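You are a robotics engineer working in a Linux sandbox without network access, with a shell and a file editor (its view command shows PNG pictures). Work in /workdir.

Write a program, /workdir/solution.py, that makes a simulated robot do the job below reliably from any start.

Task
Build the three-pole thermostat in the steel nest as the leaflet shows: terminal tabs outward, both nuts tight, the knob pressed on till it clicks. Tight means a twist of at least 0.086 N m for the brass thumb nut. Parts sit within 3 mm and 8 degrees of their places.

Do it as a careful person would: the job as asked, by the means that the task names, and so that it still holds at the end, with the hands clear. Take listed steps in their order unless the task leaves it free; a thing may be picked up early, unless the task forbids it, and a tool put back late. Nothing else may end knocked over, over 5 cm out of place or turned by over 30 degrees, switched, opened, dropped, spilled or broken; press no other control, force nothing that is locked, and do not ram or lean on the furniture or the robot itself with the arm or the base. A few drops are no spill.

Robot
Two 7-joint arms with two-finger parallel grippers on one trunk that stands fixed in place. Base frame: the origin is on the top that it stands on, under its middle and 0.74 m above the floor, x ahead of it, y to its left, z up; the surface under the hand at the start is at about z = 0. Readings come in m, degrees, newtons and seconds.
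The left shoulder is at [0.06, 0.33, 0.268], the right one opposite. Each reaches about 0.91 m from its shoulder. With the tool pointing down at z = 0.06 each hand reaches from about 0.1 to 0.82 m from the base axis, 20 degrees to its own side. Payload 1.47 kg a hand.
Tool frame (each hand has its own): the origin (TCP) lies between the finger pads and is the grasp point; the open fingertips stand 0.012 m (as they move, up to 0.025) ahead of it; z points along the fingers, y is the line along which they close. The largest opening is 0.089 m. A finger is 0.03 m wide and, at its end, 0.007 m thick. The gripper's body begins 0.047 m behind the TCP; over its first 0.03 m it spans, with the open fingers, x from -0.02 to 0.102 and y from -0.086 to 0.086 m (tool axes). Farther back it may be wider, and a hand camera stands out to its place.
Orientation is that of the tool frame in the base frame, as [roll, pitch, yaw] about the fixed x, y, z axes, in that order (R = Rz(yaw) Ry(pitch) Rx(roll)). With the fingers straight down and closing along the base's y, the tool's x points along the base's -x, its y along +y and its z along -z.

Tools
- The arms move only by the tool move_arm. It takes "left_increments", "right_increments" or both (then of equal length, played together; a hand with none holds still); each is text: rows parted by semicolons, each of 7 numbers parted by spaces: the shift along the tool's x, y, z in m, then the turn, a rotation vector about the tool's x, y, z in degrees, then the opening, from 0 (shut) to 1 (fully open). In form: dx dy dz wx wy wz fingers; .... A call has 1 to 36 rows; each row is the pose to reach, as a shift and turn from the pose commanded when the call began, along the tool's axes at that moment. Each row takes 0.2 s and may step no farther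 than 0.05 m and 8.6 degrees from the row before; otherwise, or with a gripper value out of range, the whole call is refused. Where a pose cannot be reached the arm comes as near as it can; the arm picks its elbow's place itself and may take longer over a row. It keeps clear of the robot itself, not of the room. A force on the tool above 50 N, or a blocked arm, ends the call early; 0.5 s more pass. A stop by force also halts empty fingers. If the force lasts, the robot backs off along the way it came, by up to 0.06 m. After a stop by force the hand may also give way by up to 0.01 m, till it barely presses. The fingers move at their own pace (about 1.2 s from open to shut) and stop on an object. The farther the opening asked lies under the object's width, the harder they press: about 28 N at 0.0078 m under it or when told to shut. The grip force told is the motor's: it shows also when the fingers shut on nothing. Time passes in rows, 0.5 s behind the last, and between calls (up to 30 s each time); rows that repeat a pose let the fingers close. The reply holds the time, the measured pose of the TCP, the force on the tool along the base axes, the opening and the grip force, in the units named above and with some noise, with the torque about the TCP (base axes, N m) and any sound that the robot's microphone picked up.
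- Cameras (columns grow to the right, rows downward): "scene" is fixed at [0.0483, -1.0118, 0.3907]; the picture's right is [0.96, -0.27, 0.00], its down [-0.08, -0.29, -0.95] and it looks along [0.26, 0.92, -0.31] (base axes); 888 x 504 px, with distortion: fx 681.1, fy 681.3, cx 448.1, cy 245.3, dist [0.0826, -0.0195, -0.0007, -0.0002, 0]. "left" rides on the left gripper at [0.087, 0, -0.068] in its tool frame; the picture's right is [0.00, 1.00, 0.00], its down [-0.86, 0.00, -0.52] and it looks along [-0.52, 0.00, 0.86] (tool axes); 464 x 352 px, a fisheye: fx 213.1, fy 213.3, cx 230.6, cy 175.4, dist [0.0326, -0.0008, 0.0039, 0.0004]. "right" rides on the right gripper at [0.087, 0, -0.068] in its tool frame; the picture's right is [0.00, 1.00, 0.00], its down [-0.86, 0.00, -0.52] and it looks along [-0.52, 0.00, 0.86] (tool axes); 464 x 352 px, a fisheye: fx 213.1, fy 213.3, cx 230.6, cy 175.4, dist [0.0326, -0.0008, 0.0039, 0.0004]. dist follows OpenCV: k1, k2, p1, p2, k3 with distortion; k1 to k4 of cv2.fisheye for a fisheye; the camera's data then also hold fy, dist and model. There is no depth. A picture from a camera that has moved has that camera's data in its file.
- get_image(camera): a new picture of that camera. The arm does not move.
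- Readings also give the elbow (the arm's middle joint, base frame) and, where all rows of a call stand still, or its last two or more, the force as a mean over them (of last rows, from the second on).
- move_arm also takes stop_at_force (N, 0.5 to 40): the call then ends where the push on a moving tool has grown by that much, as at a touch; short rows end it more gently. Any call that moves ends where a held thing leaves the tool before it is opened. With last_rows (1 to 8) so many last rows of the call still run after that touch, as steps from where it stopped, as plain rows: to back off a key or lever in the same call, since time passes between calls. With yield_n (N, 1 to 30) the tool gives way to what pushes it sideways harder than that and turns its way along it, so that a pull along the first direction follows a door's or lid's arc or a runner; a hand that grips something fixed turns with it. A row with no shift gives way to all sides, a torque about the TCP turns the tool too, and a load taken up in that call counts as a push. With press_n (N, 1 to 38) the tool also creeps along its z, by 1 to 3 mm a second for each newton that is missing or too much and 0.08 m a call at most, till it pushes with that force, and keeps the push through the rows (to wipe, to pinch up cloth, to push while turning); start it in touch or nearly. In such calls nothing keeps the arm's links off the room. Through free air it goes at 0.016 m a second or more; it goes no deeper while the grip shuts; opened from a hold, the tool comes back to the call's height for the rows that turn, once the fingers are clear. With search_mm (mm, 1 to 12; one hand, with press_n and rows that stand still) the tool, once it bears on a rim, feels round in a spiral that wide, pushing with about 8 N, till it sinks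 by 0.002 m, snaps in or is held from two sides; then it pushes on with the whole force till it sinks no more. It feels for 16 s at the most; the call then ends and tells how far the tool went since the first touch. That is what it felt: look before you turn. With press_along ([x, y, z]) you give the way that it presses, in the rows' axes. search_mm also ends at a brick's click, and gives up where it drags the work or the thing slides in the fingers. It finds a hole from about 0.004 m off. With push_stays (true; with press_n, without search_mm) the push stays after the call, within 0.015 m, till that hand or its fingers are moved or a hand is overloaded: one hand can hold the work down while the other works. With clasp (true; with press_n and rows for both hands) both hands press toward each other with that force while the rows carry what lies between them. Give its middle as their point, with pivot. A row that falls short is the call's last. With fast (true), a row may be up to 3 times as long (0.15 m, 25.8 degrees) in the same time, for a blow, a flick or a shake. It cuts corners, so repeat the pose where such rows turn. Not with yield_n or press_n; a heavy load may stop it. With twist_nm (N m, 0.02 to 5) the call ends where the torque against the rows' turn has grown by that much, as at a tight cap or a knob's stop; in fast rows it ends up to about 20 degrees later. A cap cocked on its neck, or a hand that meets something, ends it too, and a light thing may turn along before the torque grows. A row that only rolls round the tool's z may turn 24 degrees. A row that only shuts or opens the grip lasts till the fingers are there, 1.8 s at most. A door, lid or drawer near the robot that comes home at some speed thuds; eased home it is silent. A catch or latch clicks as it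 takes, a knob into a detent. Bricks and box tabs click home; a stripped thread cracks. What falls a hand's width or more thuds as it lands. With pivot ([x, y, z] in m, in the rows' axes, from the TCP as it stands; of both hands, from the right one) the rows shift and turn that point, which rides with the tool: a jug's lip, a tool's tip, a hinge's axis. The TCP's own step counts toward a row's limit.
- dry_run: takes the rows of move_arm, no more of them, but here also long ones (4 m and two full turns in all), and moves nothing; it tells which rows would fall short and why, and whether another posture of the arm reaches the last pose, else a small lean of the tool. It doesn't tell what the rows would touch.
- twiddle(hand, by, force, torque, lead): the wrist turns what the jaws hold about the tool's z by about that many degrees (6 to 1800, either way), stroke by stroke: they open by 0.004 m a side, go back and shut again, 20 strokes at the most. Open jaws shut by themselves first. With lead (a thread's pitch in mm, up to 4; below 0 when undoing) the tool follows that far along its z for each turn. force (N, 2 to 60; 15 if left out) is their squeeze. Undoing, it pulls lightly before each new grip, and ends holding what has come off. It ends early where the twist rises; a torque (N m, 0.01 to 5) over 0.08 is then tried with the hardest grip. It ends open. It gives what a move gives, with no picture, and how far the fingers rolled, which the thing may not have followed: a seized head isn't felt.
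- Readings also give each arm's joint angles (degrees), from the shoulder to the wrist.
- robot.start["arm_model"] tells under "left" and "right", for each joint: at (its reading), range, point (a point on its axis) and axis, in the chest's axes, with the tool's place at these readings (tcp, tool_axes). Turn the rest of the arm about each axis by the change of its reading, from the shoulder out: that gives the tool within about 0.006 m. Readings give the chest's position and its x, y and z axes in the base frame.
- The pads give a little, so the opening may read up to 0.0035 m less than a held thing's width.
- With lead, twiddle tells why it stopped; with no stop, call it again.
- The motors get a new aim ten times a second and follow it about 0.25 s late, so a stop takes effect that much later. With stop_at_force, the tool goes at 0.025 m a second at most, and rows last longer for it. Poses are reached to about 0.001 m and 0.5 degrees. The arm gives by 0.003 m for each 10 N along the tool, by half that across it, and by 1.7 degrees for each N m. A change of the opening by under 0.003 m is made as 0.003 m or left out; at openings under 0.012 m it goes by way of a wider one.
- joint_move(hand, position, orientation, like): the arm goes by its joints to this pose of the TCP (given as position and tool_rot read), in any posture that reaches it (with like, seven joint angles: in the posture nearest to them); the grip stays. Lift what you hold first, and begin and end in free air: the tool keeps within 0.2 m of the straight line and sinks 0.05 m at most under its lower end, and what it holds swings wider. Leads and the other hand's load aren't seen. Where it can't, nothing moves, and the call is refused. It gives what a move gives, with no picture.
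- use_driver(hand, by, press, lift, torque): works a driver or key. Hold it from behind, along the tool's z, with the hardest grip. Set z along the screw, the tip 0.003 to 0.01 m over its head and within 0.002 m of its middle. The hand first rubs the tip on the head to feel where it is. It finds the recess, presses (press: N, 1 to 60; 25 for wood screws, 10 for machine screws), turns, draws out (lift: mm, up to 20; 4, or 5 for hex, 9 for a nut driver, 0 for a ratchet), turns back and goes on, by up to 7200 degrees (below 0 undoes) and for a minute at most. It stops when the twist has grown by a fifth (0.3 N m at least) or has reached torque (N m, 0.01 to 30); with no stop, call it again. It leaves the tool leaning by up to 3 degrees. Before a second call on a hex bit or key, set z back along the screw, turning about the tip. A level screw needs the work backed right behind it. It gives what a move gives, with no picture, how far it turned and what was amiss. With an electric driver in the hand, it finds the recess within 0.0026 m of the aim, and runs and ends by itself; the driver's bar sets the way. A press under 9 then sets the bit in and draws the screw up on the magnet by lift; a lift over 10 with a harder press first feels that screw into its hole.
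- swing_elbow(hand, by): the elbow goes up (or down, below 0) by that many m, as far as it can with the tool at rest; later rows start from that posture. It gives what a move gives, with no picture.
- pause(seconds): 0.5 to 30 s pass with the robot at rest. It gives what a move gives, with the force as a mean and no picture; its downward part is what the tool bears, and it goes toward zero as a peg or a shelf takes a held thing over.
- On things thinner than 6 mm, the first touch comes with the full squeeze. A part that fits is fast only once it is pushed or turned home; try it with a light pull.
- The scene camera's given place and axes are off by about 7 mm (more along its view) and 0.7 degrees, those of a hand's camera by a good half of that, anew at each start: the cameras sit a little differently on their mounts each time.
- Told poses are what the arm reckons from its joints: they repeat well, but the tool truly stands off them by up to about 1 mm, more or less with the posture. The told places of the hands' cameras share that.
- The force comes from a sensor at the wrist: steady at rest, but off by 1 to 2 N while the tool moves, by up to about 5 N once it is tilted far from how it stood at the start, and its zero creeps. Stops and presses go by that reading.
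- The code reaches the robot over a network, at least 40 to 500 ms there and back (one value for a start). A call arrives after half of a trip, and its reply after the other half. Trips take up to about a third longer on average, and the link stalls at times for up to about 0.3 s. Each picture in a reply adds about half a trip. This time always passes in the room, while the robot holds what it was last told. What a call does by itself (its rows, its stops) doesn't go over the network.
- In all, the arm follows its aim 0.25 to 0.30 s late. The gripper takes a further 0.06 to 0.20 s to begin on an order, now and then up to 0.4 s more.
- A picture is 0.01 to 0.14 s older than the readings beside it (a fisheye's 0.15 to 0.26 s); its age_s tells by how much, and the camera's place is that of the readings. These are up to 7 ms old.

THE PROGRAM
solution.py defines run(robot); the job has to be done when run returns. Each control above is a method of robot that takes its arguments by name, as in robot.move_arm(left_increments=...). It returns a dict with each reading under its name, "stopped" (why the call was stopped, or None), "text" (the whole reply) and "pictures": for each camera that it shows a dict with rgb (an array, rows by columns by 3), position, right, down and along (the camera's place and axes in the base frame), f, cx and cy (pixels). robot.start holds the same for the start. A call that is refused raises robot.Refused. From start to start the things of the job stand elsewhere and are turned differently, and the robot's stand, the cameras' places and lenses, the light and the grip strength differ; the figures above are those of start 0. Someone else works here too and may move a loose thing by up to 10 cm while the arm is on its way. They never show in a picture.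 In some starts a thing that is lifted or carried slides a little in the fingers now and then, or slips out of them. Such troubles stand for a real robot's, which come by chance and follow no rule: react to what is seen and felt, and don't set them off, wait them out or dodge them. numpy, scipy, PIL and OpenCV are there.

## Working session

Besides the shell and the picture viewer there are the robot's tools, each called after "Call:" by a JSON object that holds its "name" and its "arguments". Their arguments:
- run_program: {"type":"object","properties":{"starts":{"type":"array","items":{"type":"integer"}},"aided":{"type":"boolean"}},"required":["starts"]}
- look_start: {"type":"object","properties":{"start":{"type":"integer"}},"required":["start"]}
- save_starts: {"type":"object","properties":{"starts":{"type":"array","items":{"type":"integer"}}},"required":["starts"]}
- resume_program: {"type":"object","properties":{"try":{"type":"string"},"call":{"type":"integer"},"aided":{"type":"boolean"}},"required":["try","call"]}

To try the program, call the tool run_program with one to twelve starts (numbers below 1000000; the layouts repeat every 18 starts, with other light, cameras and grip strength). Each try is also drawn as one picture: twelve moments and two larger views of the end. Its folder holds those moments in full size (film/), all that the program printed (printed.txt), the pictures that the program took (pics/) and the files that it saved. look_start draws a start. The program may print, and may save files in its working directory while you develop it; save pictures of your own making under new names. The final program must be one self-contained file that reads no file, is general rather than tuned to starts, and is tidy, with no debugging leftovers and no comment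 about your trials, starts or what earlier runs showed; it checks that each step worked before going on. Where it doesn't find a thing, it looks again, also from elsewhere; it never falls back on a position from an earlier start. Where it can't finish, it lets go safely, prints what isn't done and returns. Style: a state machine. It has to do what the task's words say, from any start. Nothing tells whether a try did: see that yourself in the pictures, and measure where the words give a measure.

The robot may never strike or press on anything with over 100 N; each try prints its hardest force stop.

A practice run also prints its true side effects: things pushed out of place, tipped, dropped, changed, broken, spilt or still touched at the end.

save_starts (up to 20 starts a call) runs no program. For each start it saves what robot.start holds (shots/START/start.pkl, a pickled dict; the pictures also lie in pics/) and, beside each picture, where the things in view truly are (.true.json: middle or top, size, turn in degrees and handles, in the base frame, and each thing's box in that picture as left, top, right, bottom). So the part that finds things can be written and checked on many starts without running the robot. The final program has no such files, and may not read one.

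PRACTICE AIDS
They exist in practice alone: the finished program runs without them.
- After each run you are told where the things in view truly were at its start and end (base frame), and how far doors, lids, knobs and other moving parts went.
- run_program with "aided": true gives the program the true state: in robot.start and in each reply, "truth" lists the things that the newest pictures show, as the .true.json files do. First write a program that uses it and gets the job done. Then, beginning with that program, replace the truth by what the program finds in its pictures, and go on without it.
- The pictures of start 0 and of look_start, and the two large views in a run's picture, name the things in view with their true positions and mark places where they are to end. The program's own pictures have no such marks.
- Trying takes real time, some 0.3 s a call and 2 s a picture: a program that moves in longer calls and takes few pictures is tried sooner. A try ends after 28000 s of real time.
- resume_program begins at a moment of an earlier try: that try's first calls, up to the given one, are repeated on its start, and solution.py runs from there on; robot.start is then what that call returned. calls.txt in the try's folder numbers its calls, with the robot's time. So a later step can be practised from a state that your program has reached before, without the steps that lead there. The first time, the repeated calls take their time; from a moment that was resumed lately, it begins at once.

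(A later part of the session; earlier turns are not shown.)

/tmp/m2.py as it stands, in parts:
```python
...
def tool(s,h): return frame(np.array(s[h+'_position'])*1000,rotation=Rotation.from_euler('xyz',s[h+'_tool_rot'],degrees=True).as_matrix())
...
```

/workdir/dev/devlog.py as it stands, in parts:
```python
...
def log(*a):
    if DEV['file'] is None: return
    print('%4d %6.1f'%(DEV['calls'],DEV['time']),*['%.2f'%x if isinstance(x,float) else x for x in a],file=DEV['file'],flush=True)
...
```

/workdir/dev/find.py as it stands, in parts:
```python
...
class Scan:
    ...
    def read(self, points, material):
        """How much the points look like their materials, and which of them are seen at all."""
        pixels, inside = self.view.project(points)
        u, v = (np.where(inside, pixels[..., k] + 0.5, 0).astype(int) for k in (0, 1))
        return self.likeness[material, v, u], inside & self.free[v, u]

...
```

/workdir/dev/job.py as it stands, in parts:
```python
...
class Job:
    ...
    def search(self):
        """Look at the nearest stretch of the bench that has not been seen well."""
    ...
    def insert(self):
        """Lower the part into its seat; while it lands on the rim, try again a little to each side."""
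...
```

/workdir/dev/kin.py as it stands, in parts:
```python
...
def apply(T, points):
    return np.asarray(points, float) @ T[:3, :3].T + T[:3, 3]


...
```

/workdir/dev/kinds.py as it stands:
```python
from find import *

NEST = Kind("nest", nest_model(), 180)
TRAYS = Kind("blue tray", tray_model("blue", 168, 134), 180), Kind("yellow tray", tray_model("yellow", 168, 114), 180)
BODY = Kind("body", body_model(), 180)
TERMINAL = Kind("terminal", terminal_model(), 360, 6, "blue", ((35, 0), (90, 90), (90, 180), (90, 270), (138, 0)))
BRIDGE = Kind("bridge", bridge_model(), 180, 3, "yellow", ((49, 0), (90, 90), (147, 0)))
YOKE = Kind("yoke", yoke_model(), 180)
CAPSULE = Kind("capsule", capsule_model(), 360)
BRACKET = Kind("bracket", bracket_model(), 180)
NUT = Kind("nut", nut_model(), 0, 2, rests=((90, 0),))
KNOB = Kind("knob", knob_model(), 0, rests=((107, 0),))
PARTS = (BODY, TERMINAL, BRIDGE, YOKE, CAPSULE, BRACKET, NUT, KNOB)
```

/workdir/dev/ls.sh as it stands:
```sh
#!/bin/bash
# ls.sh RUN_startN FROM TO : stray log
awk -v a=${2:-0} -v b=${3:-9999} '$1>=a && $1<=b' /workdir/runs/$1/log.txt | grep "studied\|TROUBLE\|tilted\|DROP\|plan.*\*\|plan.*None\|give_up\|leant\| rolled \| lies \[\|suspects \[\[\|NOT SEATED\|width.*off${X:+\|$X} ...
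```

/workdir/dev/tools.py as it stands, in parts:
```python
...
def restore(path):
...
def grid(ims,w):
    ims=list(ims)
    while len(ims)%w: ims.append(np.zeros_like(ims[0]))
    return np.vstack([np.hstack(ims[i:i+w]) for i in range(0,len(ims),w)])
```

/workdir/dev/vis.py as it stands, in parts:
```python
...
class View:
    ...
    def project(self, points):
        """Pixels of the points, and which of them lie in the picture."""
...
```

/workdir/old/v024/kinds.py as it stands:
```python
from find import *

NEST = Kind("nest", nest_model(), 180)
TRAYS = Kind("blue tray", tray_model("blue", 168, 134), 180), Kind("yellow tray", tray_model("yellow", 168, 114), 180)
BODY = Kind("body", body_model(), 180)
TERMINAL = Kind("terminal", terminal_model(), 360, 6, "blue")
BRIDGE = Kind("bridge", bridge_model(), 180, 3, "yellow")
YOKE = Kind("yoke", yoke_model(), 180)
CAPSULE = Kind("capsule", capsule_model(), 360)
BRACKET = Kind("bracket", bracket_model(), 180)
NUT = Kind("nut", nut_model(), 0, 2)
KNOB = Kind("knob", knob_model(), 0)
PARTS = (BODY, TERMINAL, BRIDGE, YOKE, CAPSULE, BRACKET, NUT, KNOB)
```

```bash
cd /workdir/dev; awk '$1>=851 && $1<=900' ../runs/027_start2/log.txt | grep -v "picture\| q \[\|register\|route" | cut -c1-220 | head -64; awk '$1>=492 && $1<=506' ../runs/027_start4/log.txt | grep "plan\|route\|picture" | cut -c1-240
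```

```text
 851 2141.8 width 16.00 tool off [-0.01 -0.22 -0.15 -0.    0.1   0.1 ]
 851 2141.8 == carry nut 1
 854 2149.4 == align nut 1
 855 2149.4 true tilted [('nut', [381, -134, 101], 180)]
 855 2149.4 true load off [-0.7   1.26 -0.29] yaw 0.00 h 10.00
 855 2149.4 held [-0.09 -0.11 -0.38 -0.    0.1   0.  ] 0.86 43
 855 2149.4 correction [ 0.59  0.42 19.69  0.21 -0.13  0.16]
 855 2149.4 == insert nut 1
 857 2154.8       ~ move_arm {'stop_at_force': 6} z 111.8 F [0.7, -0.8, 1.0] w 16.0 ["stopped in row 11 (right hand): the force on the tool changed by as much as was asked; the commanded pose now lies on the row's line, 
 858 2156.4       ~ move_arm {'press_n': 8} z 111.8 F [-0.6, -1.2, 7.0] w 16.0 []
 859 2157.7 touch [0. 3.] lift -0.1: 8.1 8.1 8.8 off [-2.87 -0.42] F [ 0.7 -0.7  0.7]
 861 2161.4       ~ move_arm {'stop_at_force': 6} z 110.8 F [0.8, -0.9, 0.5] w 16.0 ["stopped in row 7 (right hand): the force on the tool changed by as much as was asked; the commanded pose now lies on the row's line, a
 862 2163.0       ~ move_arm {'press_n': 8} z 103.8 F [-2.0, -2.2, 5.8] w 16.0 []
 863 2164.2 touch [0. 0.] lift 5.1: 7.0 0.0 2.0 off [0.22 0.05] F [ 0.7 -0.8  0.5]
 863 2164.2 == tighten nut 1
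 864 2223.6       ~ twiddle {'by': 1800, 'lead': 0.8, 'torque': 0.14} z 105.6 F [0.7, -0.6, 0.7] w 24.5 ['fingers rolled: 940.0', 'strokes: 6']
 865 2283.5       ~ twiddle {'by': 1800, 'lead': 0.8, 'torque': 0.14} z 105.4 F [0.7, -0.8, 0.7] w 23.5 ['fingers rolled: 900.0', 'strokes: 6']
 866 2342.9       ~ twiddle {'by': 1800, 'lead': 0.8, 'torque': 0.14} z 105.4 F [0.7, -0.7, 1.2] w 24.1 ['fingers rolled: 900.0', 'strokes: 6']
 867 2403.3       ~ twiddle {'by': 1800, 'lead': 0.8, 'torque': 0.14} z 104.8 F [0.8, -0.6, 0.9] w 23.1 ['fingers rolled: 900.0', 'strokes: 6']
 867 2403.3 rolled 3640.00 height 1.01
 868 2413.8       ~ twiddle {'by': -1800, 'lead': -0.8} z 110.3 F [0.7, -0.6, 0.9] w 15.0 ['fingers rolled: -310.0', 'strokes: 2', 'stopped: it has come off its thread and is still held']
 868 2413.8 rolled 310.00 height 6.51
 870 2418.1       ~ move_arm {'stop_at_force': 4} z 123.7 F [0.7, -0.7, 0.8] w 15.0 []
 870 2418.1 == align nut 1
 871 2418.1 true tilted [('nut', [380, -134, 100], 179)]
 871 2418.1 true load off [0.72 0.22 1.32] yaw 0.00 h 10.00
 871 2418.1 held [ 0.   -0.01  1.93  0.    0.16  0.  ] 0.98 41
 871 2418.1 correction [  0.74   0.35  17.92  -0.41   0.43 -92.14]
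 872 2422.8       ~ move_arm {} z 126.1 F [0.3, -0.6, 0.8] w 15.0 ['right hand out of reach, approached as far as the arm can: row 14 (row 14: joint 2, 7 at its end (1 is at the shoulder); short by 0.001 m and 6.0 degr']
 872 2422.8 == align nut 1
 873 2422.8 true tilted [('nut', [378, -134, 103], 180)]
 873 2422.8 true load off [ 0.27  0.52 -1.22] yaw 0.00 h 10.00
 873 2422.8 held [-0.04  0.09 -0.06  0.    0.13 -0.  ] 0.97 35
 873 2422.8 correction [-2.04  1.34 20.78  0.03  0.25 -5.72]
 874 2424.9 == align nut 1
 875 2424.9 true tilted [('nut', [379, -135, 103], 180)]
 875 2424.9 true load off [-0.09 -0.04 -0.46] yaw 0.00 h 10.00
 875 2424.9 held [-0.05  0.   -0.01 -0.    0.12  0.  ] 0.97 34
 875 2424.9 correction [-1.49  0.3  21.15 -0.14  0.25 -5.83]
 876 2427.1 == align nut 1
 877 2427.1 true load off [-0.19 -0.03 -0.45] yaw -0.00 h 10.00
 877 2427.1 held [-0.05  0.02  0.02  0.    0.12 -0.  ] 0.97 34
 877 2427.1 correction [-1.5   0.21 21.16 -0.26  0.25 -5.74]
 878 2429.3 == align nut 1
 879 2429.3 true load off [-0.25 -0.04 -0.56] yaw -0.00 h 10.00
 879 2429.3 held [-0.05 -0.01  0.01 -0.    0.11  0.  ] 0.97 34
 879 2429.3 correction [-1.48  0.06 21.14 -0.27  0.26 -5.7 ]
 880 2431.5 == align nut 1
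 881 2431.5 true load off [-0.25 -0.03 -0.47] yaw 0.00 h 10.00
 881 2431.5 held [-0.05  0.01 -0.01  0.    0.1  -0.  ] 0.97 34
 881 2431.5 correction [-1.35 -0.01 21.12 -0.37  0.3  -5.65]
 882 2433.7 == align nut 1
 883 2433.7 true load off [-0.13  0.03 -0.57] yaw -0.00 h 10.00
 883 2433.7 held [-0.04 -0.02  0.02 -0.    0.1   0.  ] 0.97 35
 883 2433.7 correction [-1.15  0.01 21.   -0.2  -0.12 -5.52]
 884 2435.9 == align nut 1
 885 2435.9 true tilted [('nut', [379, -135, 103], 179)]
 885 2435.9 true load off [ 0.04 -0.17 -0.68] yaw -0.00 h 10.00
 885 2435.9 held [-0.03  0.01 -0.02 -0.    0.09  0.  ] 0.94 34
 885 2435.9 correction [-1.39  0.3  20.87 -0.27 -0.16 -6.03]
 886 2438.1 == align nut 1
 887 2438.1 true load off [ 0.05 -0.08 -0.77] yaw 0.00 h 10.00
 887 2438.1 held [-0.04 -0.01  0.01 -0.    0.08  0.  ] 0.94 34
 887 2438.1 correction [-1.32  0.38 20.79 -0.36 -0.21 -5.92]
 495 1137.7       picture 091_approach wall 1148 cpu 192
 506 1170.6 route right [  75. -183.  162.] [  92. -166.  127.] [ 73. -39.  -0. 166.   4.  73.  11.]
```

```bash
cd /workdir/dev; cat find.py; cat xshort.py; sed -n 1,39p xnut.py | head -20
```

```text
from parts import *
from dataclasses import dataclass
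from functools import cached_property
from scipy import ndimage

FLOOR = -1
SURE = 0.62


class Probes:
    """Groups of points, each with the material that a picture should show there and a weight."""

    def __init__(self, groups):
        points, materials, weights = zip(*groups)
        self.groups, self.points = groups, np.concatenate(points)
        self.sizes = np.array([len(p) for p in points])
        self.starts = np.cumsum(self.sizes) - self.sizes
        self.material = np.repeat(materials, self.sizes)
        self.weights = np.array(weights) / sum(weights)

    def fewer(self, stride):
        return Probes([(points[::stride], material, weight) for points, material, weight in self.groups])

    def score(self, likeness, seen):
        """From 0 to 1, how well all groups are borne out; what is out of sight counts as doubtful."""
        share = np.add.reduceat(np.where(seen, likeness, 0.35), self.starts, axis=-1) / self.sizes
        return np.exp(np.log(0.06 + 0.94 * share) @ self.weights)


def square_grid(centre, size, cell):
    """A level grid that reaches so many cells to each side of the centre."""
    ticks = np.arange(-size, size + 1) * cell
    return centre + np.stack([*np.meshgrid(ticks, ticks), np.zeros((len(ticks),) * 2)], -1)


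def thinned(points, count):
    return points[np.random.default_rng(0).permutation(len(points))[:count]]


def probes_from_above(solids):
    """Probes on the faces that the solids turn upward, the largest first, and on the floor all round them."""
    radius = np.linalg.norm(surface(solids, 5)[:, :2], axis=1).max() + 10
    ticks, cell = np.linspace(-radius, radius, 120, retstep=True)
    grid = np.stack([*np.meshgrid(ticks, ticks), np.full((120, 120), 10.0)], -1)
    eye = np.array([0, 0, 4000.0])
    rays = unit(grid - eye).reshape(-1, 3)
    depth, _, number = cast(solids, eye, rays)
    points, number = (eye + depth[:, None] * rays).reshape(grid.shape), number.reshape(120, 120)
    faces = []
    for i, solid in enumerate(solids):
        inset = ndimage.distance_transform_edt(number == i) * cell
        area = np.sum(number == i) * cell ** 2
        if solid.material != UNKNOWN and area > 35:
            face = points[inset > min(2.0, 0.45 * inset.max())]
            faces.append((thinned(face, int(np.clip(0.8 * area ** 0.5, 4, 30))), solid.material, area ** 0.4))
    away, (rows, columns) = ndimage.distance_transform_edt(number < 0, return_indices=True)
    points[..., 2] = points[rows, columns, 2]
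    halo = points[(away * cell > 4.5) & (away * cell < 8.5)]
    sectors = np.array_split(halo[np.argsort(np.arctan2(halo[:, 1], halo[:, 0]))], 6)
    weight = sum(face[2] for face in faces) / 7
    return Probes(sorted(faces, key=lambda face: -face[2]) + [(thinned(s, 8), FLOOR, weight) for s in sectors])


class Kind:
    """One sort of thing. It looks the same when turned by 'period' degrees (0: by any angle)."""

    def __init__(self, name, solids, period, count=1, home="mat", rests=()):
        self.name, self.solids, self.period, self.count = name, solids, period, count
        self.rests = [rot(X, tilt) @ rot(Z, turn) for tilt, turn in ((0, 0), *rests, (180, 0))]
        self.home = MATERIALS.index(home)
        self.cloud = surface(solids, 4.0)
        self.radius = np.linalg.norm(self.cloud[:, :2], axis=1).max()
        self.height = self.cloud[:, 2].max()
        self.middle = Z * self.height / 2
        self.reach = np.linalg.norm(self.cloud - self.middle, axis=1).max()

    def resting(self, place, rotation):
        """The pose with this rotation in which it touches the floor, with its middle over the place."""
        offset = rotation @ self.middle * (1, 1, 0) + Z * np.min(self.cloud @ rotation[2])
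        return frame(place - offset, rotation=rotation)

    def settled(self, rotations):
        """The tilt at which the thing comes to rest when it is let go in each of the rotations."""
        centre = np.average([s.pose[:3, 3] for s in self.solids], axis=0, weights=[np.prod(s.half) for s in self.solids])
        levers, ups = self.cloud - centre, np.array(rotations)[:, 2, :3]
        for _ in range(80):
            foot = levers[np.argmin(ups @ levers.T, axis=1)]
            ups = unit(ups + 0.04 * unit(foot - dot(foot, ups)[:, None] * ups))
        return np.degrees(np.arccos(ups[:, 2]))

    @cached_property
    def probes(self):
        return probes_from_above(self.solids)


@dataclass(eq=False)
class Thing:
    """A thing at its place; 'score' tells how surely it was seen there and 'pixel' how finely.
    A fallen thing does not stand upright on the mat or in a tray."""
    kind: Kind
    pose: np.ndarray
    score: float = 1.0
    pixel: float = 9.0
    fallen: bool = False

    @property
    def place(self):
        return self.pose[:3, 3]

    @property
    def middle(self):
        return apply(self.pose, self.kind.middle)

    @property
    def solids(self):
        return placed(self.kind.solids, self.pose)

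    @property
    def cloud(self):
        return apply(self.pose, self.kind.cloud)


def solids_of(things):
    return [solid for thing in things for solid in thing.solids]


def floor_under(places, trays):
    """The height and material of what bears a thing at each place."""
    height, material = np.zeros(places.shape[:-1]), np.full(places.shape[:-1], MAT)
    for tray in trays:
        bottom = tray.kind.solids[0]
        inside = np.all(abs(apply(inv(tray.pose), places)[..., :2]) < bottom.half[:2], axis=-1)
        height[inside], material[inside] = TRAY_FLOOR, bottom.material
    return height, material


class Scan:
    """A view told apart into materials, less the pixels that known solids cover."""

    def __init__(self, view, known):
        self.view, self.rays = view, view.rays(2)
        self.free = np.ones(view.rgb.shape[:2], bool)
        self.cover(view.hand + known)
        colours = view.rgb[::2, ::2][(self.rays[..., 2] < -0.6) & self.free[::2, ::2]]
        green = colours[colours[:, 1] > 1.08 * colours[:, [0, 2]].max(1)]
        mat = np.median(green, axis=0) if len(green) > 200 else PALETTE[MAT] - 6
        tint = np.log((cv2.GaussianBlur(view.rgb, (0, 0), 0.6) + 6) / (mat + 6)).astype(np.float32) @ TO_TINT.T
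        misfit = np.stack([np.sum(((tint - m) / s) ** 2, -1) for m, s in zip(TINT_MEAN, TINT_SPREAD)])
        misfit[UNKNOWN] = 14
        likeness = np.exp(-0.25 * (misfit - misfit.min(0)))
        self.likeness = np.array([(layer + cv2.dilate(layer, np.ones((3, 3)))) / 2 for layer in likeness])

    def cover(self, solids):
        hit = cast(solids, self.view.eye, self.rays.reshape(-1, 3))[2].reshape(self.rays.shape[:2]) >= 0
        self.free &= cv2.resize(hit.astype(np.uint8), self.free.shape[::-1], interpolation=cv2.INTER_NEAREST) == 0

    def read(self, points, material):
        """How much the points look like their materials, and which of them are seen at all."""
        pixels, inside = self.view.project(points)
        u, v = (np.where(inside, pixels[..., k] + 0.5, 0).astype(int) for k in (0, 1))
        return self.likeness[material, v, u], inside & self.free[v, u]

    def shows(self, points, reach):
        """Which of the points lie in plain view, steeply below the camera and within the reach."""
        offsets = points - self.view.eye
        distance = np.linalg.norm(offsets, axis=-1)
        return self.read(points, MAT)[1] & (distance < reach) & (offsets[..., 2] < -0.55 * distance)

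    def scores(self, probes, places, yaw, floors):
        """How well the probes are borne out at each of the places."""
        points, halo = places[:, None] + probes.points @ rot(Z, yaw).T, probes.material == FLOOR
        likeness, seen = self.read(points, np.where(halo, floors[:, None], probes.material))
        points[..., 2] = places[:, 2:]
        low, low_seen = self.read(points[:, halo], floors[:, None])
        likeness[:, halo] = np.maximum(likeness[:, halo] * seen[:, halo], low * low_seen)
        seen[:, halo] &= low_seen
        return probes.score(likeness, seen)

    def colour(self, thing, trays):
        """How well the colours bear out a thing; one away from where its kind is kept counts less."""
        floors = floor_under(thing.place[None], trays)[1]
        score = self.scores(thing.kind.probes, thing.place[None], yaw_of(thing.pose), floors)[0]
        return score * (1 if floors[0] == thing.kind.home else 0.85)

    def candidates(self, kind, trays, reach):
        """Poses where the colours suit the kind, the likeliest first."""
        (face, material, _), eye = kind.probes.groups[0], self.view.eye
        step = np.clip(kind.radius / 10, 1.8, 6)
        grid = square_grid(eye, int(min(reach, 1.5 * eye[2]) / step), step)
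        grid[..., 2], floors = floor_under(grid, trays)
        likeness, seen = self.read(grid + Z * face[0, 2], material)
        size = 2 * int(np.linalg.norm(face[:, :2], axis=1).min() / step) + 1
        chosen = cv2.dilate((seen & (likeness > 0.5)).astype(np.uint8), np.ones((size, size))) > 0
        chosen[chosen] = self.shows(grid[chosen] + Z * face[0, 2], reach)
        places, floors = grid[chosen], floors[chosen]
        yaws = np.arange(0, max(kind.period, 1), 10 if kind.radius > 30 else 15, dtype=float)
        for probes, stride, most in ((kind.probes.fewer(3), 2, 120 * kind.count), (kind.probes, 1, None)):
            if not len(places):
                return []
            scores = np.array([self.scores(probes, places, yaw, floors) for yaw in yaws[::stride]])
            order = np.argsort(-scores.max(0))[:most]
            places, floors, scores = places[order], floors[order], scores[:, order]
        best, found = scores.max(0), []
        while best.max() > 0.45 and len(found) < kind.count + 2:
            i = np.argmax(best)
            found.append(frame(places[i], yaws[np.argmax(scores[:, i])]))
            best[np.linalg.norm(places - places[i], axis=1) < 0.8 * kind.radius + 6] = 0
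        return found

    def bare(self, points, supports):
        """How much the points look like the mat or the support behind them, and which of them are seen at all."""
        behind = cast(solids_of(supports), self.view.eye, unit(points - self.view.eye).reshape(-1, 3))[1]
        return self.read(points, behind.reshape(points.shape[:-1]))

    def patches(self, kind, supports, reach):
        """Places that show something of the kind's size and material, however it may lie."""
        eye, bulk = self.view.eye, kind.solids[0]
        grid = square_grid(eye * (1, 1, 0) + 8 * Z, int(min(reach / 1.5, eye[2])), 1.5)
        shown = self.shows(grid, reach) & (self.bare(grid, supports)[0] < 0.4)
        labels, count = ndimage.label(ndimage.binary_opening(shown, np.ones((4, 4))))
        blobs = [grid[labels == i] for i in range(1, count + 1)]
        face = np.prod(np.sort(2 * bulk.half)[1:]) / 1.5 ** 2
        rays = unit(np.reshape([blob.mean(0) - eye for blob in blobs if 0.3 < len(blob) / face < 5
                                and self.read(blob, bulk.material)[0].mean() > 0.35], (-1, 3)))
        return eye + rays * (cast(solids_of(supports), eye, rays)[0] + 8 / rays[:, 2])[:, None] - 6 * Z

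    def overlaps(self, kind, poses, centre, cell, play, supports):
        """How much of the picture each pose explains, for each shift of up to 'play' cells along y and x."""
        eye, size = self.view.eye, int(1.5 * kind.reach / cell)
        grid, rays, result = square_grid(centre, size + play, cell), unit(square_grid(centre, size, cell) - eye), []
        floor, seen = self.bare(grid, supports)
        gains = {s.material: (self.read(grid, s.material)[0] - floor) * seen for s in kind.solids}
        for pose in poses:
            solids = placed(kind.solids, pose)
            depth, material, number = (a.reshape(rays.shape[:2]) for a in cast(solids, eye, rays.reshape(-1, 3)))
            upward = np.zeros(number.shape, bool)
            for i, solid in enumerate(solids):
                upward[number == i] = normals_of(solid, eye + (depth[..., None] * rays)[number == i])[:, 2] > 0.5
            layers = [(gain, upward & (material == key)) for key, gain in gains.items()]
            layers.append(((0.6 - 0.9 * floor) * seen, (number >= 0) & ~upward))
            result.append(sum(cv2.matchTemplate(gain.astype(np.float32), mask.astype(np.float32), cv2.TM_CCORR)
                              for gain, mask in layers))
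        return np.array(result) * cell ** 2

    def examine(self, kind, pose, trays):
        """The thing of this kind that best fits the picture near the pose, scored by its colours and outline."""
        pixel = np.linalg.norm(pose[:3, 3] - self.view.eye) / self.view.focal[0]
        wide = np.clip(kind.radius / 8 / pixel, 3, 10)
        if kind.radius < 30:
            pose = matched([self], kind, [pose @ frame(yaw=yaw) for yaw in range(0, kind.period or 1, 10)], 8, trays)[0]
        found = fit([self.view], kind.solids, pose, (3, 3, 0.01, 0.01, 0.01, 6 if kind.period else 0.01),
                    solids_of(trays), reaches=(round(wide), round(0.6 * wide + 1), 3, 2))
        thing = Thing(kind, found.pose, pixel=pixel)
        thing.score = self.colour(thing, trays) ** 0.65 * found.quality ** 0.35
        thing.info = round(self.colour(thing, trays), 2), round(found.quality, 2), int(found.count)  #dev
        return thing

    def things(self, kinds, trays, reach):
        """The things of these kinds that the view shows; the surest claims its pixels first."""
        found, accepted = [], []
        for kind in kinds:
            found += [self.examine(kind, pose, trays) for pose in self.candidates(kind, trays, reach)]
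        self.rejected = found  #dev
        colours = [self.colour(thing, trays) for thing in found]
        for thing, colour in sorted(zip(found, colours), key=lambda pair: -pair[0].score * pair[0].kind.radius ** 0.08):
            if thing.score > SURE and self.colour(thing, trays) > 0.8 * colour:
                accepted.append(thing)
                self.cover(thing.solids[1:] if thing.kind.name.endswith("tray") else thing.solids)
        return accepted


def matched(scans, kind, poses, reach, supports, rises=(0,)):
    """The poses, each shifted as suits it best; the one that explains most of the pictures comes first."""
    centre, view = apply(poses[0], kind.middle), scans[0].view
    cell = max(0.6 * np.linalg.norm(centre - view.eye) / view.focal[0], kind.radius / 30)
    play, totals = int(reach / cell) + 1, 0
    for scan in scans:
        overlaps, ray = scan.overlaps(kind, poses, centre, cell, play, supports), centre - scan.view.eye
        steps = np.round(np.outer(rises, ray[1::-1]) / ray[2] / cell).astype(int)
        totals = totals + np.stack([np.roll(overlaps, step, axis=(1, 2)) for step in steps], 1)
    options = []
    for pose, total in zip(poses, totals):
        level, row, column = np.unravel_index(np.argmax(total), total.shape)
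        options.append((total.max(), frame(((column - play) * cell, (row - play) * cell, rises[level])) @ pose))
    return [pose for _, pose in sorted(options, key=lambda option: -option[0])]


def find_anyhow(scans, kinds, spot, supports, others):
    """The thing near the spot that best fits all the scans, in whatever way it lies."""
    views, options = [scan.view for scan in scans], []

    def best_after(kind, seeds):
        for seed in seeds:
            about = frame(apply(seed, kind.middle))
            found = fit(views, kind.solids, seed, (2, 2, 2, 8, 8, 8), others, about, (5, 4, 3, 3, 2, 2))
            area = sum(scan.overlaps(kind, [found.pose], about[:3, 3], kind.reach / 30, 0, supports).item() for scan in scans)
            options.append((Thing(kind, found.pose, found.quality), max(area, 1), found.count + 1))
        things, areas, counts = zip(*options)
        merits = [thing.score / 2 - 0.06 * (tilt_of(thing.pose) > 120) for thing in things]
        return things[np.argmax(np.divide(areas, max(areas)) + np.divide(counts, 2 * max(counts)) + merits)]

    for kind in kinds:
        for rest in kind.rests:
            yaws = range(0, 360 if abs(rest[2, 2]) < 0.99 else kind.period or 1, 15)
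            poses = [kind.resting(spot, rot(Z, yaw) @ rest) for yaw in yaws]
            best = best_after(kind, matched(scans, kind, poses, 12 + kind.radius / 2, supports, (-8, -4, 0, 4, 9))[:2])
    turns = [rot(X, flip) @ rot(Z, turn) for flip in (0, 180) for turn in range(0, best.kind.period or 1, 90)]
    middle = best.kind.middle
    return best_after(best.kind, [best.pose @ frame(middle - turn @ middle, rotation=turn) for turn in turns])
from job import *
def run(robot):
    DEV["file"] = open("log.txt", "w")
    job = Job(robot); DEV["job"] = job
    job.todo = [s for s in STEPS if s.name in ("switch body", "bridge 1", "yoke", "bracket", "nut 1", "knob")]
    job.run(job.orient)
from job import *
class XJob(Job):
    def truth(self, tag):
        arm = self.arm
        r = self.link.robot.get_image(camera=arm.name); DEV['calls'] += 1
        t = [x for x in r.get('truth', []) if ('nut' in x['name'] or 'bracket' in x['name']) and np.linalg.norm(np.array(x['centre'][:2]) * 1000 - self.seat[:2, 3]) < 160]
        log("T", tag, [(x['name'][-3:], apply(inv(self.seat), np.array(x['centre']) * 1000).round(1).tolist(), x['yaw'], x['foot_top_z']) for x in t])
    def insert(self):
        if self.step.kind is not NUT:
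            return super().insert()
        arm, step = self.arm, self.step
        self.n = getattr(self, 'n', 0) + 1; self.tries.clear()
        if self.n > 9: return None
        rng = np.random.default_rng(self.n + int(arm.aim[0, 3]))
        a = rng.uniform(0, 360); off = rot(Z, a) @ X * [0, 0.5, 1.0, 0.7, 1.3, 0.7, 1.6, 0.5, 1.0][self.n - 1]
        tool = frame(off) @ self.seat @ inv(arm.load.pose)
        arm.go(raised(tool, step.entry + 3))
        zero = arm.force
        touched = arm.feel(raised(tool, -3), 7)
        log("X offset", off, "height", self.height_of_load(), "F", arm.force - zero, "off", to_twist(inv(self.seat) @ arm.pose @ arm.load.pose)[:3])
```

```bash
cd /workdir/dev; for c in 213 598 716; do awk -v a=$((c-9)) -v b=$((c+5)) '$1>=a && $1<=b' ../runs/027_start1/log.txt | grep "plan\|width\|route\|left the tool\|tilted" | grep -v TROUBLE | tail -6| cut -c1-200; echo; done; W=150 ./ls.sh 027_start0 | tail -32
```

```text
 211  508.7 width 9.90 tool off [ 0.66 -0.29 -0.29  0.1  -0.   -0.05]
 211  508.7 route left [485. 281. 135.] [311. -63. 135.] [ 61.   6.  -3. 126.   0.  48. -33.]
 213  515.1       ~ move_arm {} z 135.4 F [0.2, -0.2, 0.5] w 0.0 ['stopped in row 14 (left hand): the held thing left the tool; the commanded pose is now the measured one']
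 217  520.8 true tilted [('term', [533, 122, 10], 90), ('term', [252, 147, 14], 90), ('term', [255, 116, 9], 90)]
 217  520.8 plan left term(529,118,94|0.72) (10, 6, 0.0, 0.0) 24 cost 74.85 None [491.68 195.39   0.     0.     0.   139.27] leans 0.00 0.00
 217  520.8 route left [439.  93. 150.] [529. 118.  76.] [  23.   20.    1.  117.   -1.   42. -151.]

 596 1436.0 width 13.90 tool off [ 0.31  0.22  0.45 -0.3   0.2  -0.08]
 596 1436.0 route left [499. 257. 131.] [515. 284. 136.] [-2. 35.  1. 86. 12. 98. 17.]
 598 1441.7       ~ move_arm {} z 100.4 F [-1.0, 0.0, 0.4] w 0.0 ['stopped in row 12 (left hand): the held thing left the tool; the commanded pose is now the measured one']
 602 1447.7 true tilted [('brid', [471, 208, 6], 90)]
 602 1447.7 route left [492. 273. 150.] [492. 195. 168.] [ 40.   1. -23. 126.   0.  53.  91.]

 707 1707.8 route left [384. 332.  80.] [410. 339.  84.] [  4.  12.   2. 128. -14.  68. -18.]
 714 1732.6 width 13.90 tool off [ 0.03  0.07  0.02  0.18 -0.    0.14]
 714 1732.6 route left [411. 339. 168.] [476. 272. 163.] [ 24.   2.  11. 164.  55. -47. -14.]
 716 1738.9       ~ move_arm {} z 109.3 F [-1.1, 0.6, 0.1] w 0.0 ['heard: thud', 'stopped in row 11 (left hand): the held thing left the tool; the commanded pose is now the measured one']
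 720 1744.9 true tilted [('brid', [424, 94, 10], 90)]
 720 1744.9 route left [459. 216. 150.] [492. 315. 168.] [  3.  -3.  -1. 131.  -0.  52. -37.]

245 lies [ 0.14 -0.27 0. -0. 0. -0.41] 0.78 43
248 width 18.40 tool off [ -0.87 1.41 -17.37 0.4 -0.3 0.22]
248 TROUBLE the fingers did not get hold of the terminal
252 plan right term(241,-45,-101|0.72) (10, 12.5, 0.0, 0.0) 24 cost 54.12 None [ 490.32 -191.6 0. 0. 0. -101.34] leans -15.00 -15.00
268 studied [242.04 -44.24 4. ] 3 ('term(243,-43,-98|0.72)', 5.0, ([242.3 , -43.39, 13.39]))
268 plan right term(242,-43,-98|0.72) (10, 12.5, 0.0, 0.0) 24 cost 52.39 None [ 490.32 -191.6 0. -0. -0. -98.4 ] leans -15.00 -15.00
275 width 24.00 tool off [ -1.46 1.47 -11.78 -0.05 0.1 -0.2 ]
275 TROUBLE the fingers did not get hold of the terminal
279 true tilted [('term', [243, -25, 9], 90), ('term', [235, -45, 9], 90)]
296 studied [250.1 -30.13 4. ] 3 ('term(245,-35,-103|0.78)', 89.0, ([246.92, -26.04, 8.52]))
296 plan left term(252,-58,-93|0.70) (10, 12.5, 0.0, 0.0) 24 cost 57.30 None [ 170.66 -110.25 0. 0. 0. -93.43] leans 15.00 15.00
314 studied [244.38 -52.61 0. ] 3 ('term(243,-52,-70|0.91)', 90.0, ([239.4 , -43.38, 8.62]))
320 suspects [[368.0, 4.0, -1.0], [342.0, 54.0, -1.0]]
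331 studied [341.65 54.3 -1. ] 3 ('term(335,68,134|0.06)', 91.0, ([341.2 , 74.74, 3.45]))
343 studied [368.37 4.37 -1. ] 3 ('term(391,-5,-147|0.34)', 33.0, ([387.78, -1.33, 18.79]))
348 TROUBLE no free way for the left hand
368 TROUBLE no free way for the right hand
382 TROUBLE no free way for the left hand
398 suspects [[343.0, 85.0, 7.0]]
406 studied [342.95 85.35 7.1 ] 3 ('term(350,96,-29|0.21)', 73.0, ([355.63, 102.66, 20.73]))
416 suspects [[377.0, 100.0, 8.0]]
423 studied [376.69 100.19 8.11] 3 ('term(388,94,-61|0.33)', 88.0, ([396.15, 98.68, 21.35]))
439 suspects [[408.0, -50.0, 16.0], [390.0, -16.0, 16.0], [352.0, 24.0, -1.0]]
451 studied [351.61 24.5 -1. ] 3 ('term(350,36,-168|0.37)', 83.0, ([345.36, 43.36, 5.2 ]))
458 studied [390.17 -15.94 16. ] 3 ('nut(379,-26,-62|0.29)', 106.0, ([375.18, -28.09, 28.34]))
470 studied [408.12 -50.39 16. ] 3 ('term(391,-55,35|0.28)', 6.0, ([390.4 , -55.64, 28.63]))
489 suspects [[384.0, 1.0, 16.0], [367.0, 82.0, 16.0], [358.0, 51.0, 16.0]]
497 studied [358.02 51.42 15.99] 3 ('term(370,43,-152|0.35)', 23.0, ([373.35, 44.77, 31.23]))
503 studied [366.52 82.4 15.99] 3 ('term(346,97,120|0.08)', 176.0, ([346.14, 96.61, 20.26]))
509 studied [383.79 0.82 15.99] 3 ('term(387,-2,-150|0.40)', 42.0, ([391.81, 1.25, 37.76]))
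525 TROUBLE no free way for the right hand
538 == give_up terminal 5
```

```bash
cd /workdir/dev; ls -la --time-style=full-iso job.py bench.py arm.py space.py steps.py find.py | awk '{print $6,$7,$9}'; mkdir -p ../old/v027 && cp *.py ../old/v027/; cat > /tmp/v3.py <<'E'
import sys; sys.path.insert(0,'/workdir/dev')
from tools import *
import re
ims=[]
L=open('/workdir/runs/027_start2/log.txt').read().split('\n')
names=[re.search(r'picture (\S+)',l).group(1) for l in L if 'picture' in l and 828<=int(l.split()[0])<=856]
print(names)
for n in names:
    v=restore(f'/workdir/runs/027_start2/{n}.pkl')
    if not n.endswith(('approach','align')): continue
    nuts=[t for t in v.truth if t['name'].endswith('nut')]
    t=min(nuts,key=lambda t:np.linalg.norm(np.array(t['centre'])*1000-v.tool[:3,3]))
    c=v.project(np.array([t['centre']])*1000)[0][0]; z=7
    im=cv2.warpAffine(v.rgb,np.array([[1/z,0,c[0]-160/z],[0,1/z,c[1]-160/z]]),(320,320),flags=cv2.INTER_CUBIC|cv2.WARP_INVERSE_MAP)
    ims.append(np.ascontiguousarray(im.clip(0,255).astype(np.uint8)[::-1,::-1,::-1])); print(n,t['tilt'],t['centre'])
cv2.imwrite('/tmp/a.png',grid(ims,len(ims)))
E
OMP_NUM_THREADS=1 python /tmp/v3.py
```

```text
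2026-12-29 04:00:24.576781797 arm.py
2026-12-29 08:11:45.713242431 bench.py
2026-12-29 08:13:48.651343303 find.py
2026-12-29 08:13:48.651987663 job.py
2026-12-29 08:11:45.709717541 space.py
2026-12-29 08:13:48.651634393 steps.py
['149_check', '150_approach', '151_recover', '152_approach', '153_align']
150_approach 0 [0.494, -0.177, 0.005]Traceback (most recent call last):
  File "/tmp/v3.py", line 12, in <module>
    t=min(nuts,key=lambda t:np.linalg.norm(np.array(t['centre'])*1000-v.tool[:3,3]))
ValueError: min() iterable argument is empty
```

View /tmp/a.png

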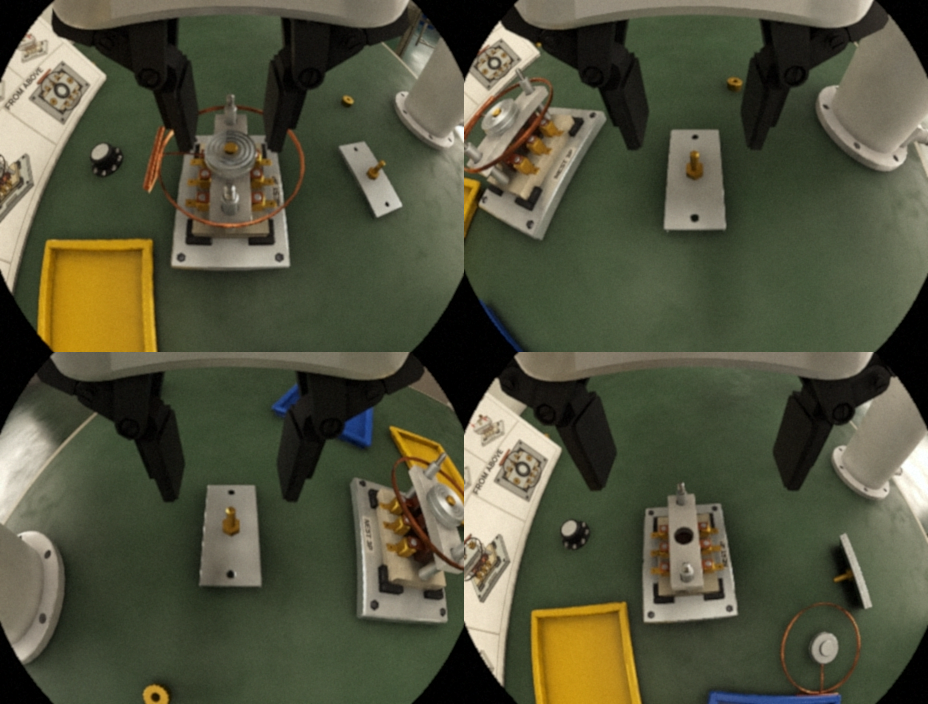

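```bash
cd /workdir/dev; cat > /tmp/v3.py <<'E'
import sys; sys.path.insert(0,'/workdir/dev')
from tools import *
ims=[]
for n in ('150_approach','152_approach','153_align'):
    v=restore(f'/workdir/runs/027_start2/{n}.pkl')
    p=apply(v.tool,(0,0,20)) if n.endswith('align') else min([t.middle for t in v.loose if t.kind is NUT],key=lambda p:np.linalg.norm(p-v.tool[:3,3]))
    c=v.project(p[None])[0][0]; z=7
    im=cv2.warpAffine(v.rgb,np.array([[1/z,0,c[0]-160/z],[0,1/z,c[1]-160/z]]),(320,320),flags=cv2.INTER_CUBIC|cv2.WARP_INVERSE_MAP)
    ims.append(np.ascontiguousarray(im.clip(0,255).astype(np.uint8)[::-1,::-1,::-1])); print(n,p,[t['name'] for t in v.truth or []][-4:])
cv2.imwrite('/tmp/b.png',grid(ims,len(ims)))
E
OMP_NUM_THREADS=1 python /tmp/v3.py
```

```text
150_approach [ 495.55 -177.69    4.91] ['spindle bracket', 'brass thumb nut', 'brass thumb nut', 'dial knob']
152_approach [ 502.95 -180.85    4.91] []
153_align [ 382.27 -134.73  103.4 ] ['spindle bracket', 'brass thumb nut', 'brass thumb nut', 'dial knob']
```

View /tmp/b.png

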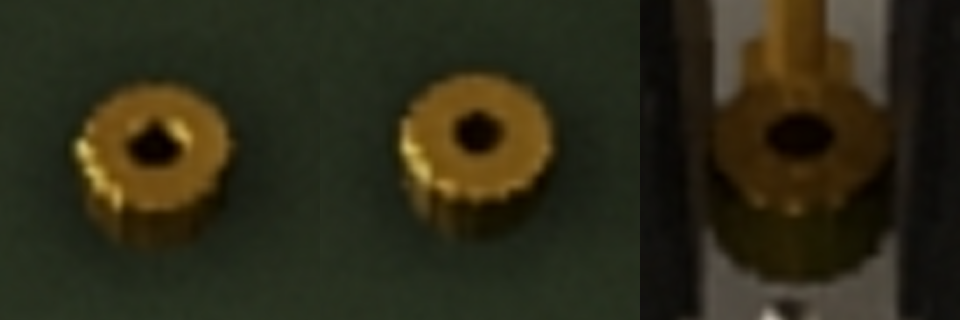

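```bash
cd /workdir/dev; cat tright.py; awk '$1>=296 && $1<=322' ../runs/027_start0/log.txt | grep "picture\|blue(" | cut -c1-260 | tail -8; grep -B3 "TROUBLE no free way" ../runs/027_start0/log.txt | grep "search \[\|route\|TROUBLE" | cut -c1-160
```

```text
from fake import *
from multiprocessing import Pool
def work(a):
    n,seed=a; rng=np.random.default_rng(seed)
    DEV['save']=False; r=Fake(n); r.swings=0; r.width=0; j=Test(r); j.n=n; j.notes=[]; DEV['job']=j; j.orient(); b=j.bench
    out=[]
    for kind in (TERMINAL,BRIDGE,NUT,KNOB):
        homes=[t for t in b.loose if t.kind is kind]; old=homes[0]; b.loose.remove(old)
        for rest in kind.rests[1:]:
            if kind in(TERMINAL,BRIDGE,NUT) and rest[2,2]<-0.99: continue
            for _ in range(200):
                u=rng.uniform(0,1); p=(old.place*u+b.nest.place*(1-u)+rng.normal(0,35,3))*(1,1,0); p[2]=floor_under(p[None],b.trays)[0][0]
                th=Thing(kind,kind.resting(p,rot(Z,rng.uniform(0,360))@rest),fallen=True)
                if gaps([s for s in solids_of(b.loose)+b.fixed_solids],th.cloud+0.5*Z,5).min()>0: break
            b.loose.append(th); t0=time.time(); first=th; steps=[]
            for k in range(4):
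                plan=b.plan_to_right(th)
                if not plan: steps.append('NONE'); break
                lean=lambda T: np.degrees(np.arctan2(T[2,0],-T[2,2]))
                steps.append('%s%.0f w%.0f %.0f>%.0f t%.0f'%(plan.arm.name[0],plan.cost,plan.grip.width,lean(th.pose@plan.hold),lean(plan.goal@plan.hold),tilt_of(plan.goal)))
                b.loose.remove(th); th=Thing(kind,plan.goal,fallen=True); b.loose.append(th)
                if kind.settled([plan.goal])[0]<6: break
                i=np.argmax([(plan.goal[2,:3]@q[2]) if kind.period==360 else -abs(tilt_of(plan.goal)-np.degrees(np.arccos(q[2,2])))-(0 if not kind.period else 40*abs(abs(plan.goal[2,0])-abs(q[2,0]))) for q in kind.rests])
                up=kind.rests[i][2].copy()
                if not kind.period: up=np.r_[unit(plan.goal[2,:2])*np.hypot(*up[:2]),up[2]]
                elif kind.period==180 and up[:2]@plan.goal[2,:2]<0: up[:2]*=-1
                R=Rotation.align_vectors([Z],[plan.goal[:3,:3]@up])[0].as_matrix()@plan.goal[:3,:3]
                th.pose=kind.resting(apply(plan.goal,kind.middle)*(1,1,0),R)
                if tilt_of(th.pose)<1: break
            b.loose.remove(th)
            room=gaps([s for t in b.loose+b.assembly for s in (t.solids[1:] if t.kind in TRAYS else t.solids)],first.cloud,60).min()
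            out.append('%2d %s t%.0f %s at %s z%.0f room %.0f: %s %.0fs'%(n,kind.name[:4],tilt_of(first.pose),rest[2,:2].round(1),first.place[:2].round(),p[2],room,' | '.join(steps),time.time()-t0))
        b.loose.append(old)
    return out
if __name__=='__main__':
    with Pool(2) as p:
        for o in p.imap(work,[(int(n),int(n)) for n in sys.argv[1:]]): print('\n'.join(o),flush=True)
 304  804.5       picture 054_inspect wall 811 cpu 134
 309  818.1       picture 055_inspect wall 821 cpu 136
 314  834.2       picture 056_inspect wall 834 cpu 137
 314  834.2 yell(427,27,118|0.67) blue(207,27,77|0.82) brac(330,-487,17|0.98) knob(413,-230,0|0.82) brid(403,63,120|0.90) brid(424,24,118|0.89) caps(492,-487,-2|0.85) nut(396,-362,-0|0.95) yoke(220,-239,136|0.87) nut(333,-256,0|0.98) term*(245,-35,-103|0.78) b
 318  849.8       picture 057_search wall 855 cpu 146
 318  849.8 yell(427,27,118|0.67) blue(207,27,77|0.82) brac(330,-487,17|0.98) knob(413,-230,0|0.82) brid(403,63,120|0.90) caps(492,-487,-2|0.85) nut(396,-362,-0|0.95) yoke(220,-239,136|0.87) term*(245,-35,-103|0.78) term*(243,-52,-70|0.91) brid(422,25,-67|0.92
 320  858.1       picture 058_search wall 866 cpu 151
 320  858.1 blue(207,27,77|0.82) yell(428,28,118|0.75) brac(330,-487,17|0.98) caps(492,-487,-2|0.85) nut(396,-362,-0|0.95) yoke(220,-239,136|0.87) term*(245,-35,-103|0.78) term*(243,-52,-70|0.91) brid(443,-14,116|0.94) brid(423,25,116|0.90) nut(333,-254,0|0.97
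 348  960.5 search [ 90.83 -69.91   8.  ] 160 True
 348  960.5 TROUBLE no free way for the left hand
 368 1032.6 search [ 92.19 250.09   8.  ] 250 True
 368 1032.6 TROUBLE no free way for the right hand
 382 1083.0 search [531.16   8.23   8.  ] 250 True
 382 1083.0 TROUBLE no free way for the left hand
 525 1706.1 search [ 530.15 -231.77    8.  ] 160 True
 525 1706.1 TROUBLE no free way for the right hand
```

```bash
cd /workdir/dev; grep -n "def gaps" -A16 vis.py; grep -n "def fit" -A28 vis.py | head -50; grep -n "without" *.py | grep -v "^\(exp\|f[0-9]\|x\|t[a-z]*\.py\)" | cut -c1-150
```

```text
76:def gaps(solids, points, most):
77-    """How far each point lies from the nearest of the solids (below zero inside), up to a most."""
78-    result = np.full(len(points), float(most))
79-    for solid in solids:
80-        R, h = solid.pose[:3, :3], solid.half
81-        offsets = points - solid.pose[:3, 3]
82-        near = np.flatnonzero(np.all(abs(offsets) < abs(R) @ h + most, axis=1))
83-        q = abs(offsets[near] @ R)
84-        q = q - h if solid.shape == "box" else np.stack([np.hypot(q[:, 0], q[:, 1]) - h[0], q[:, 2] - h[2]], -1)
85-        result[near] = np.minimum(result[near], np.linalg.norm(np.maximum(q, 0), axis=1) + np.minimum(q.max(1), 0))
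86-    return result
87-
88-
89-def normals_of(solid, points):
90-    """The outward normals at points of the solid's surface."""
91-    q = apply(inv(solid.pose), points) / solid.half
92-    if solid.shape == "box":
295:def fit(views, solids, pose, slack, others=(), about=None, reaches=(9, 6, 4, 3, 2, 2)):
296-    """Move a model, by a twist in the frame 'about', till its outline lies on the pictures' edges."""
297-    about = frame(pose[:3, 3]) if about is None else about
298-    local, twist = inv(about) @ pose, np.zeros(6)
299-    for reach in reaches:
300-        moved = about @ from_twist(twist)
301-        edges = [visible_edges(view, placed(solids, moved @ local), others) for view in views]
302-        offset, weight = np.hstack([measure(view, e, reach) for view, e in zip(views, edges)])
303-        lever = np.vstack([leverage(e, moved) for e in edges])
304-        step = robust_step(lever, offset, weight, slack, twist, 0.25 * reach)
305-        twist += step
306-    matched = (weight > 0.1) & (abs(offset - lever @ step) < 1.0)
307-    return Fit(about @ from_twist(twist) @ local, matched.sum() / max(len(matched), 1), matched.sum())
bench.py:129:    def space(self, arm, without=None, travelling=False):
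bench.py:131:        clouds, other = [thing.cloud for thing in self.assembly + self.loose if thing is not without], self.other(arm)
bench.py:330:            space = self.space(arm, without=thing)
bench.py:383:        spaces = [self.space(arm, without=thing) for arm in self.arms]
bench.py:400:        kind, space = plan.thing.kind, self.space(plan.arm, without=plan.thing)
```

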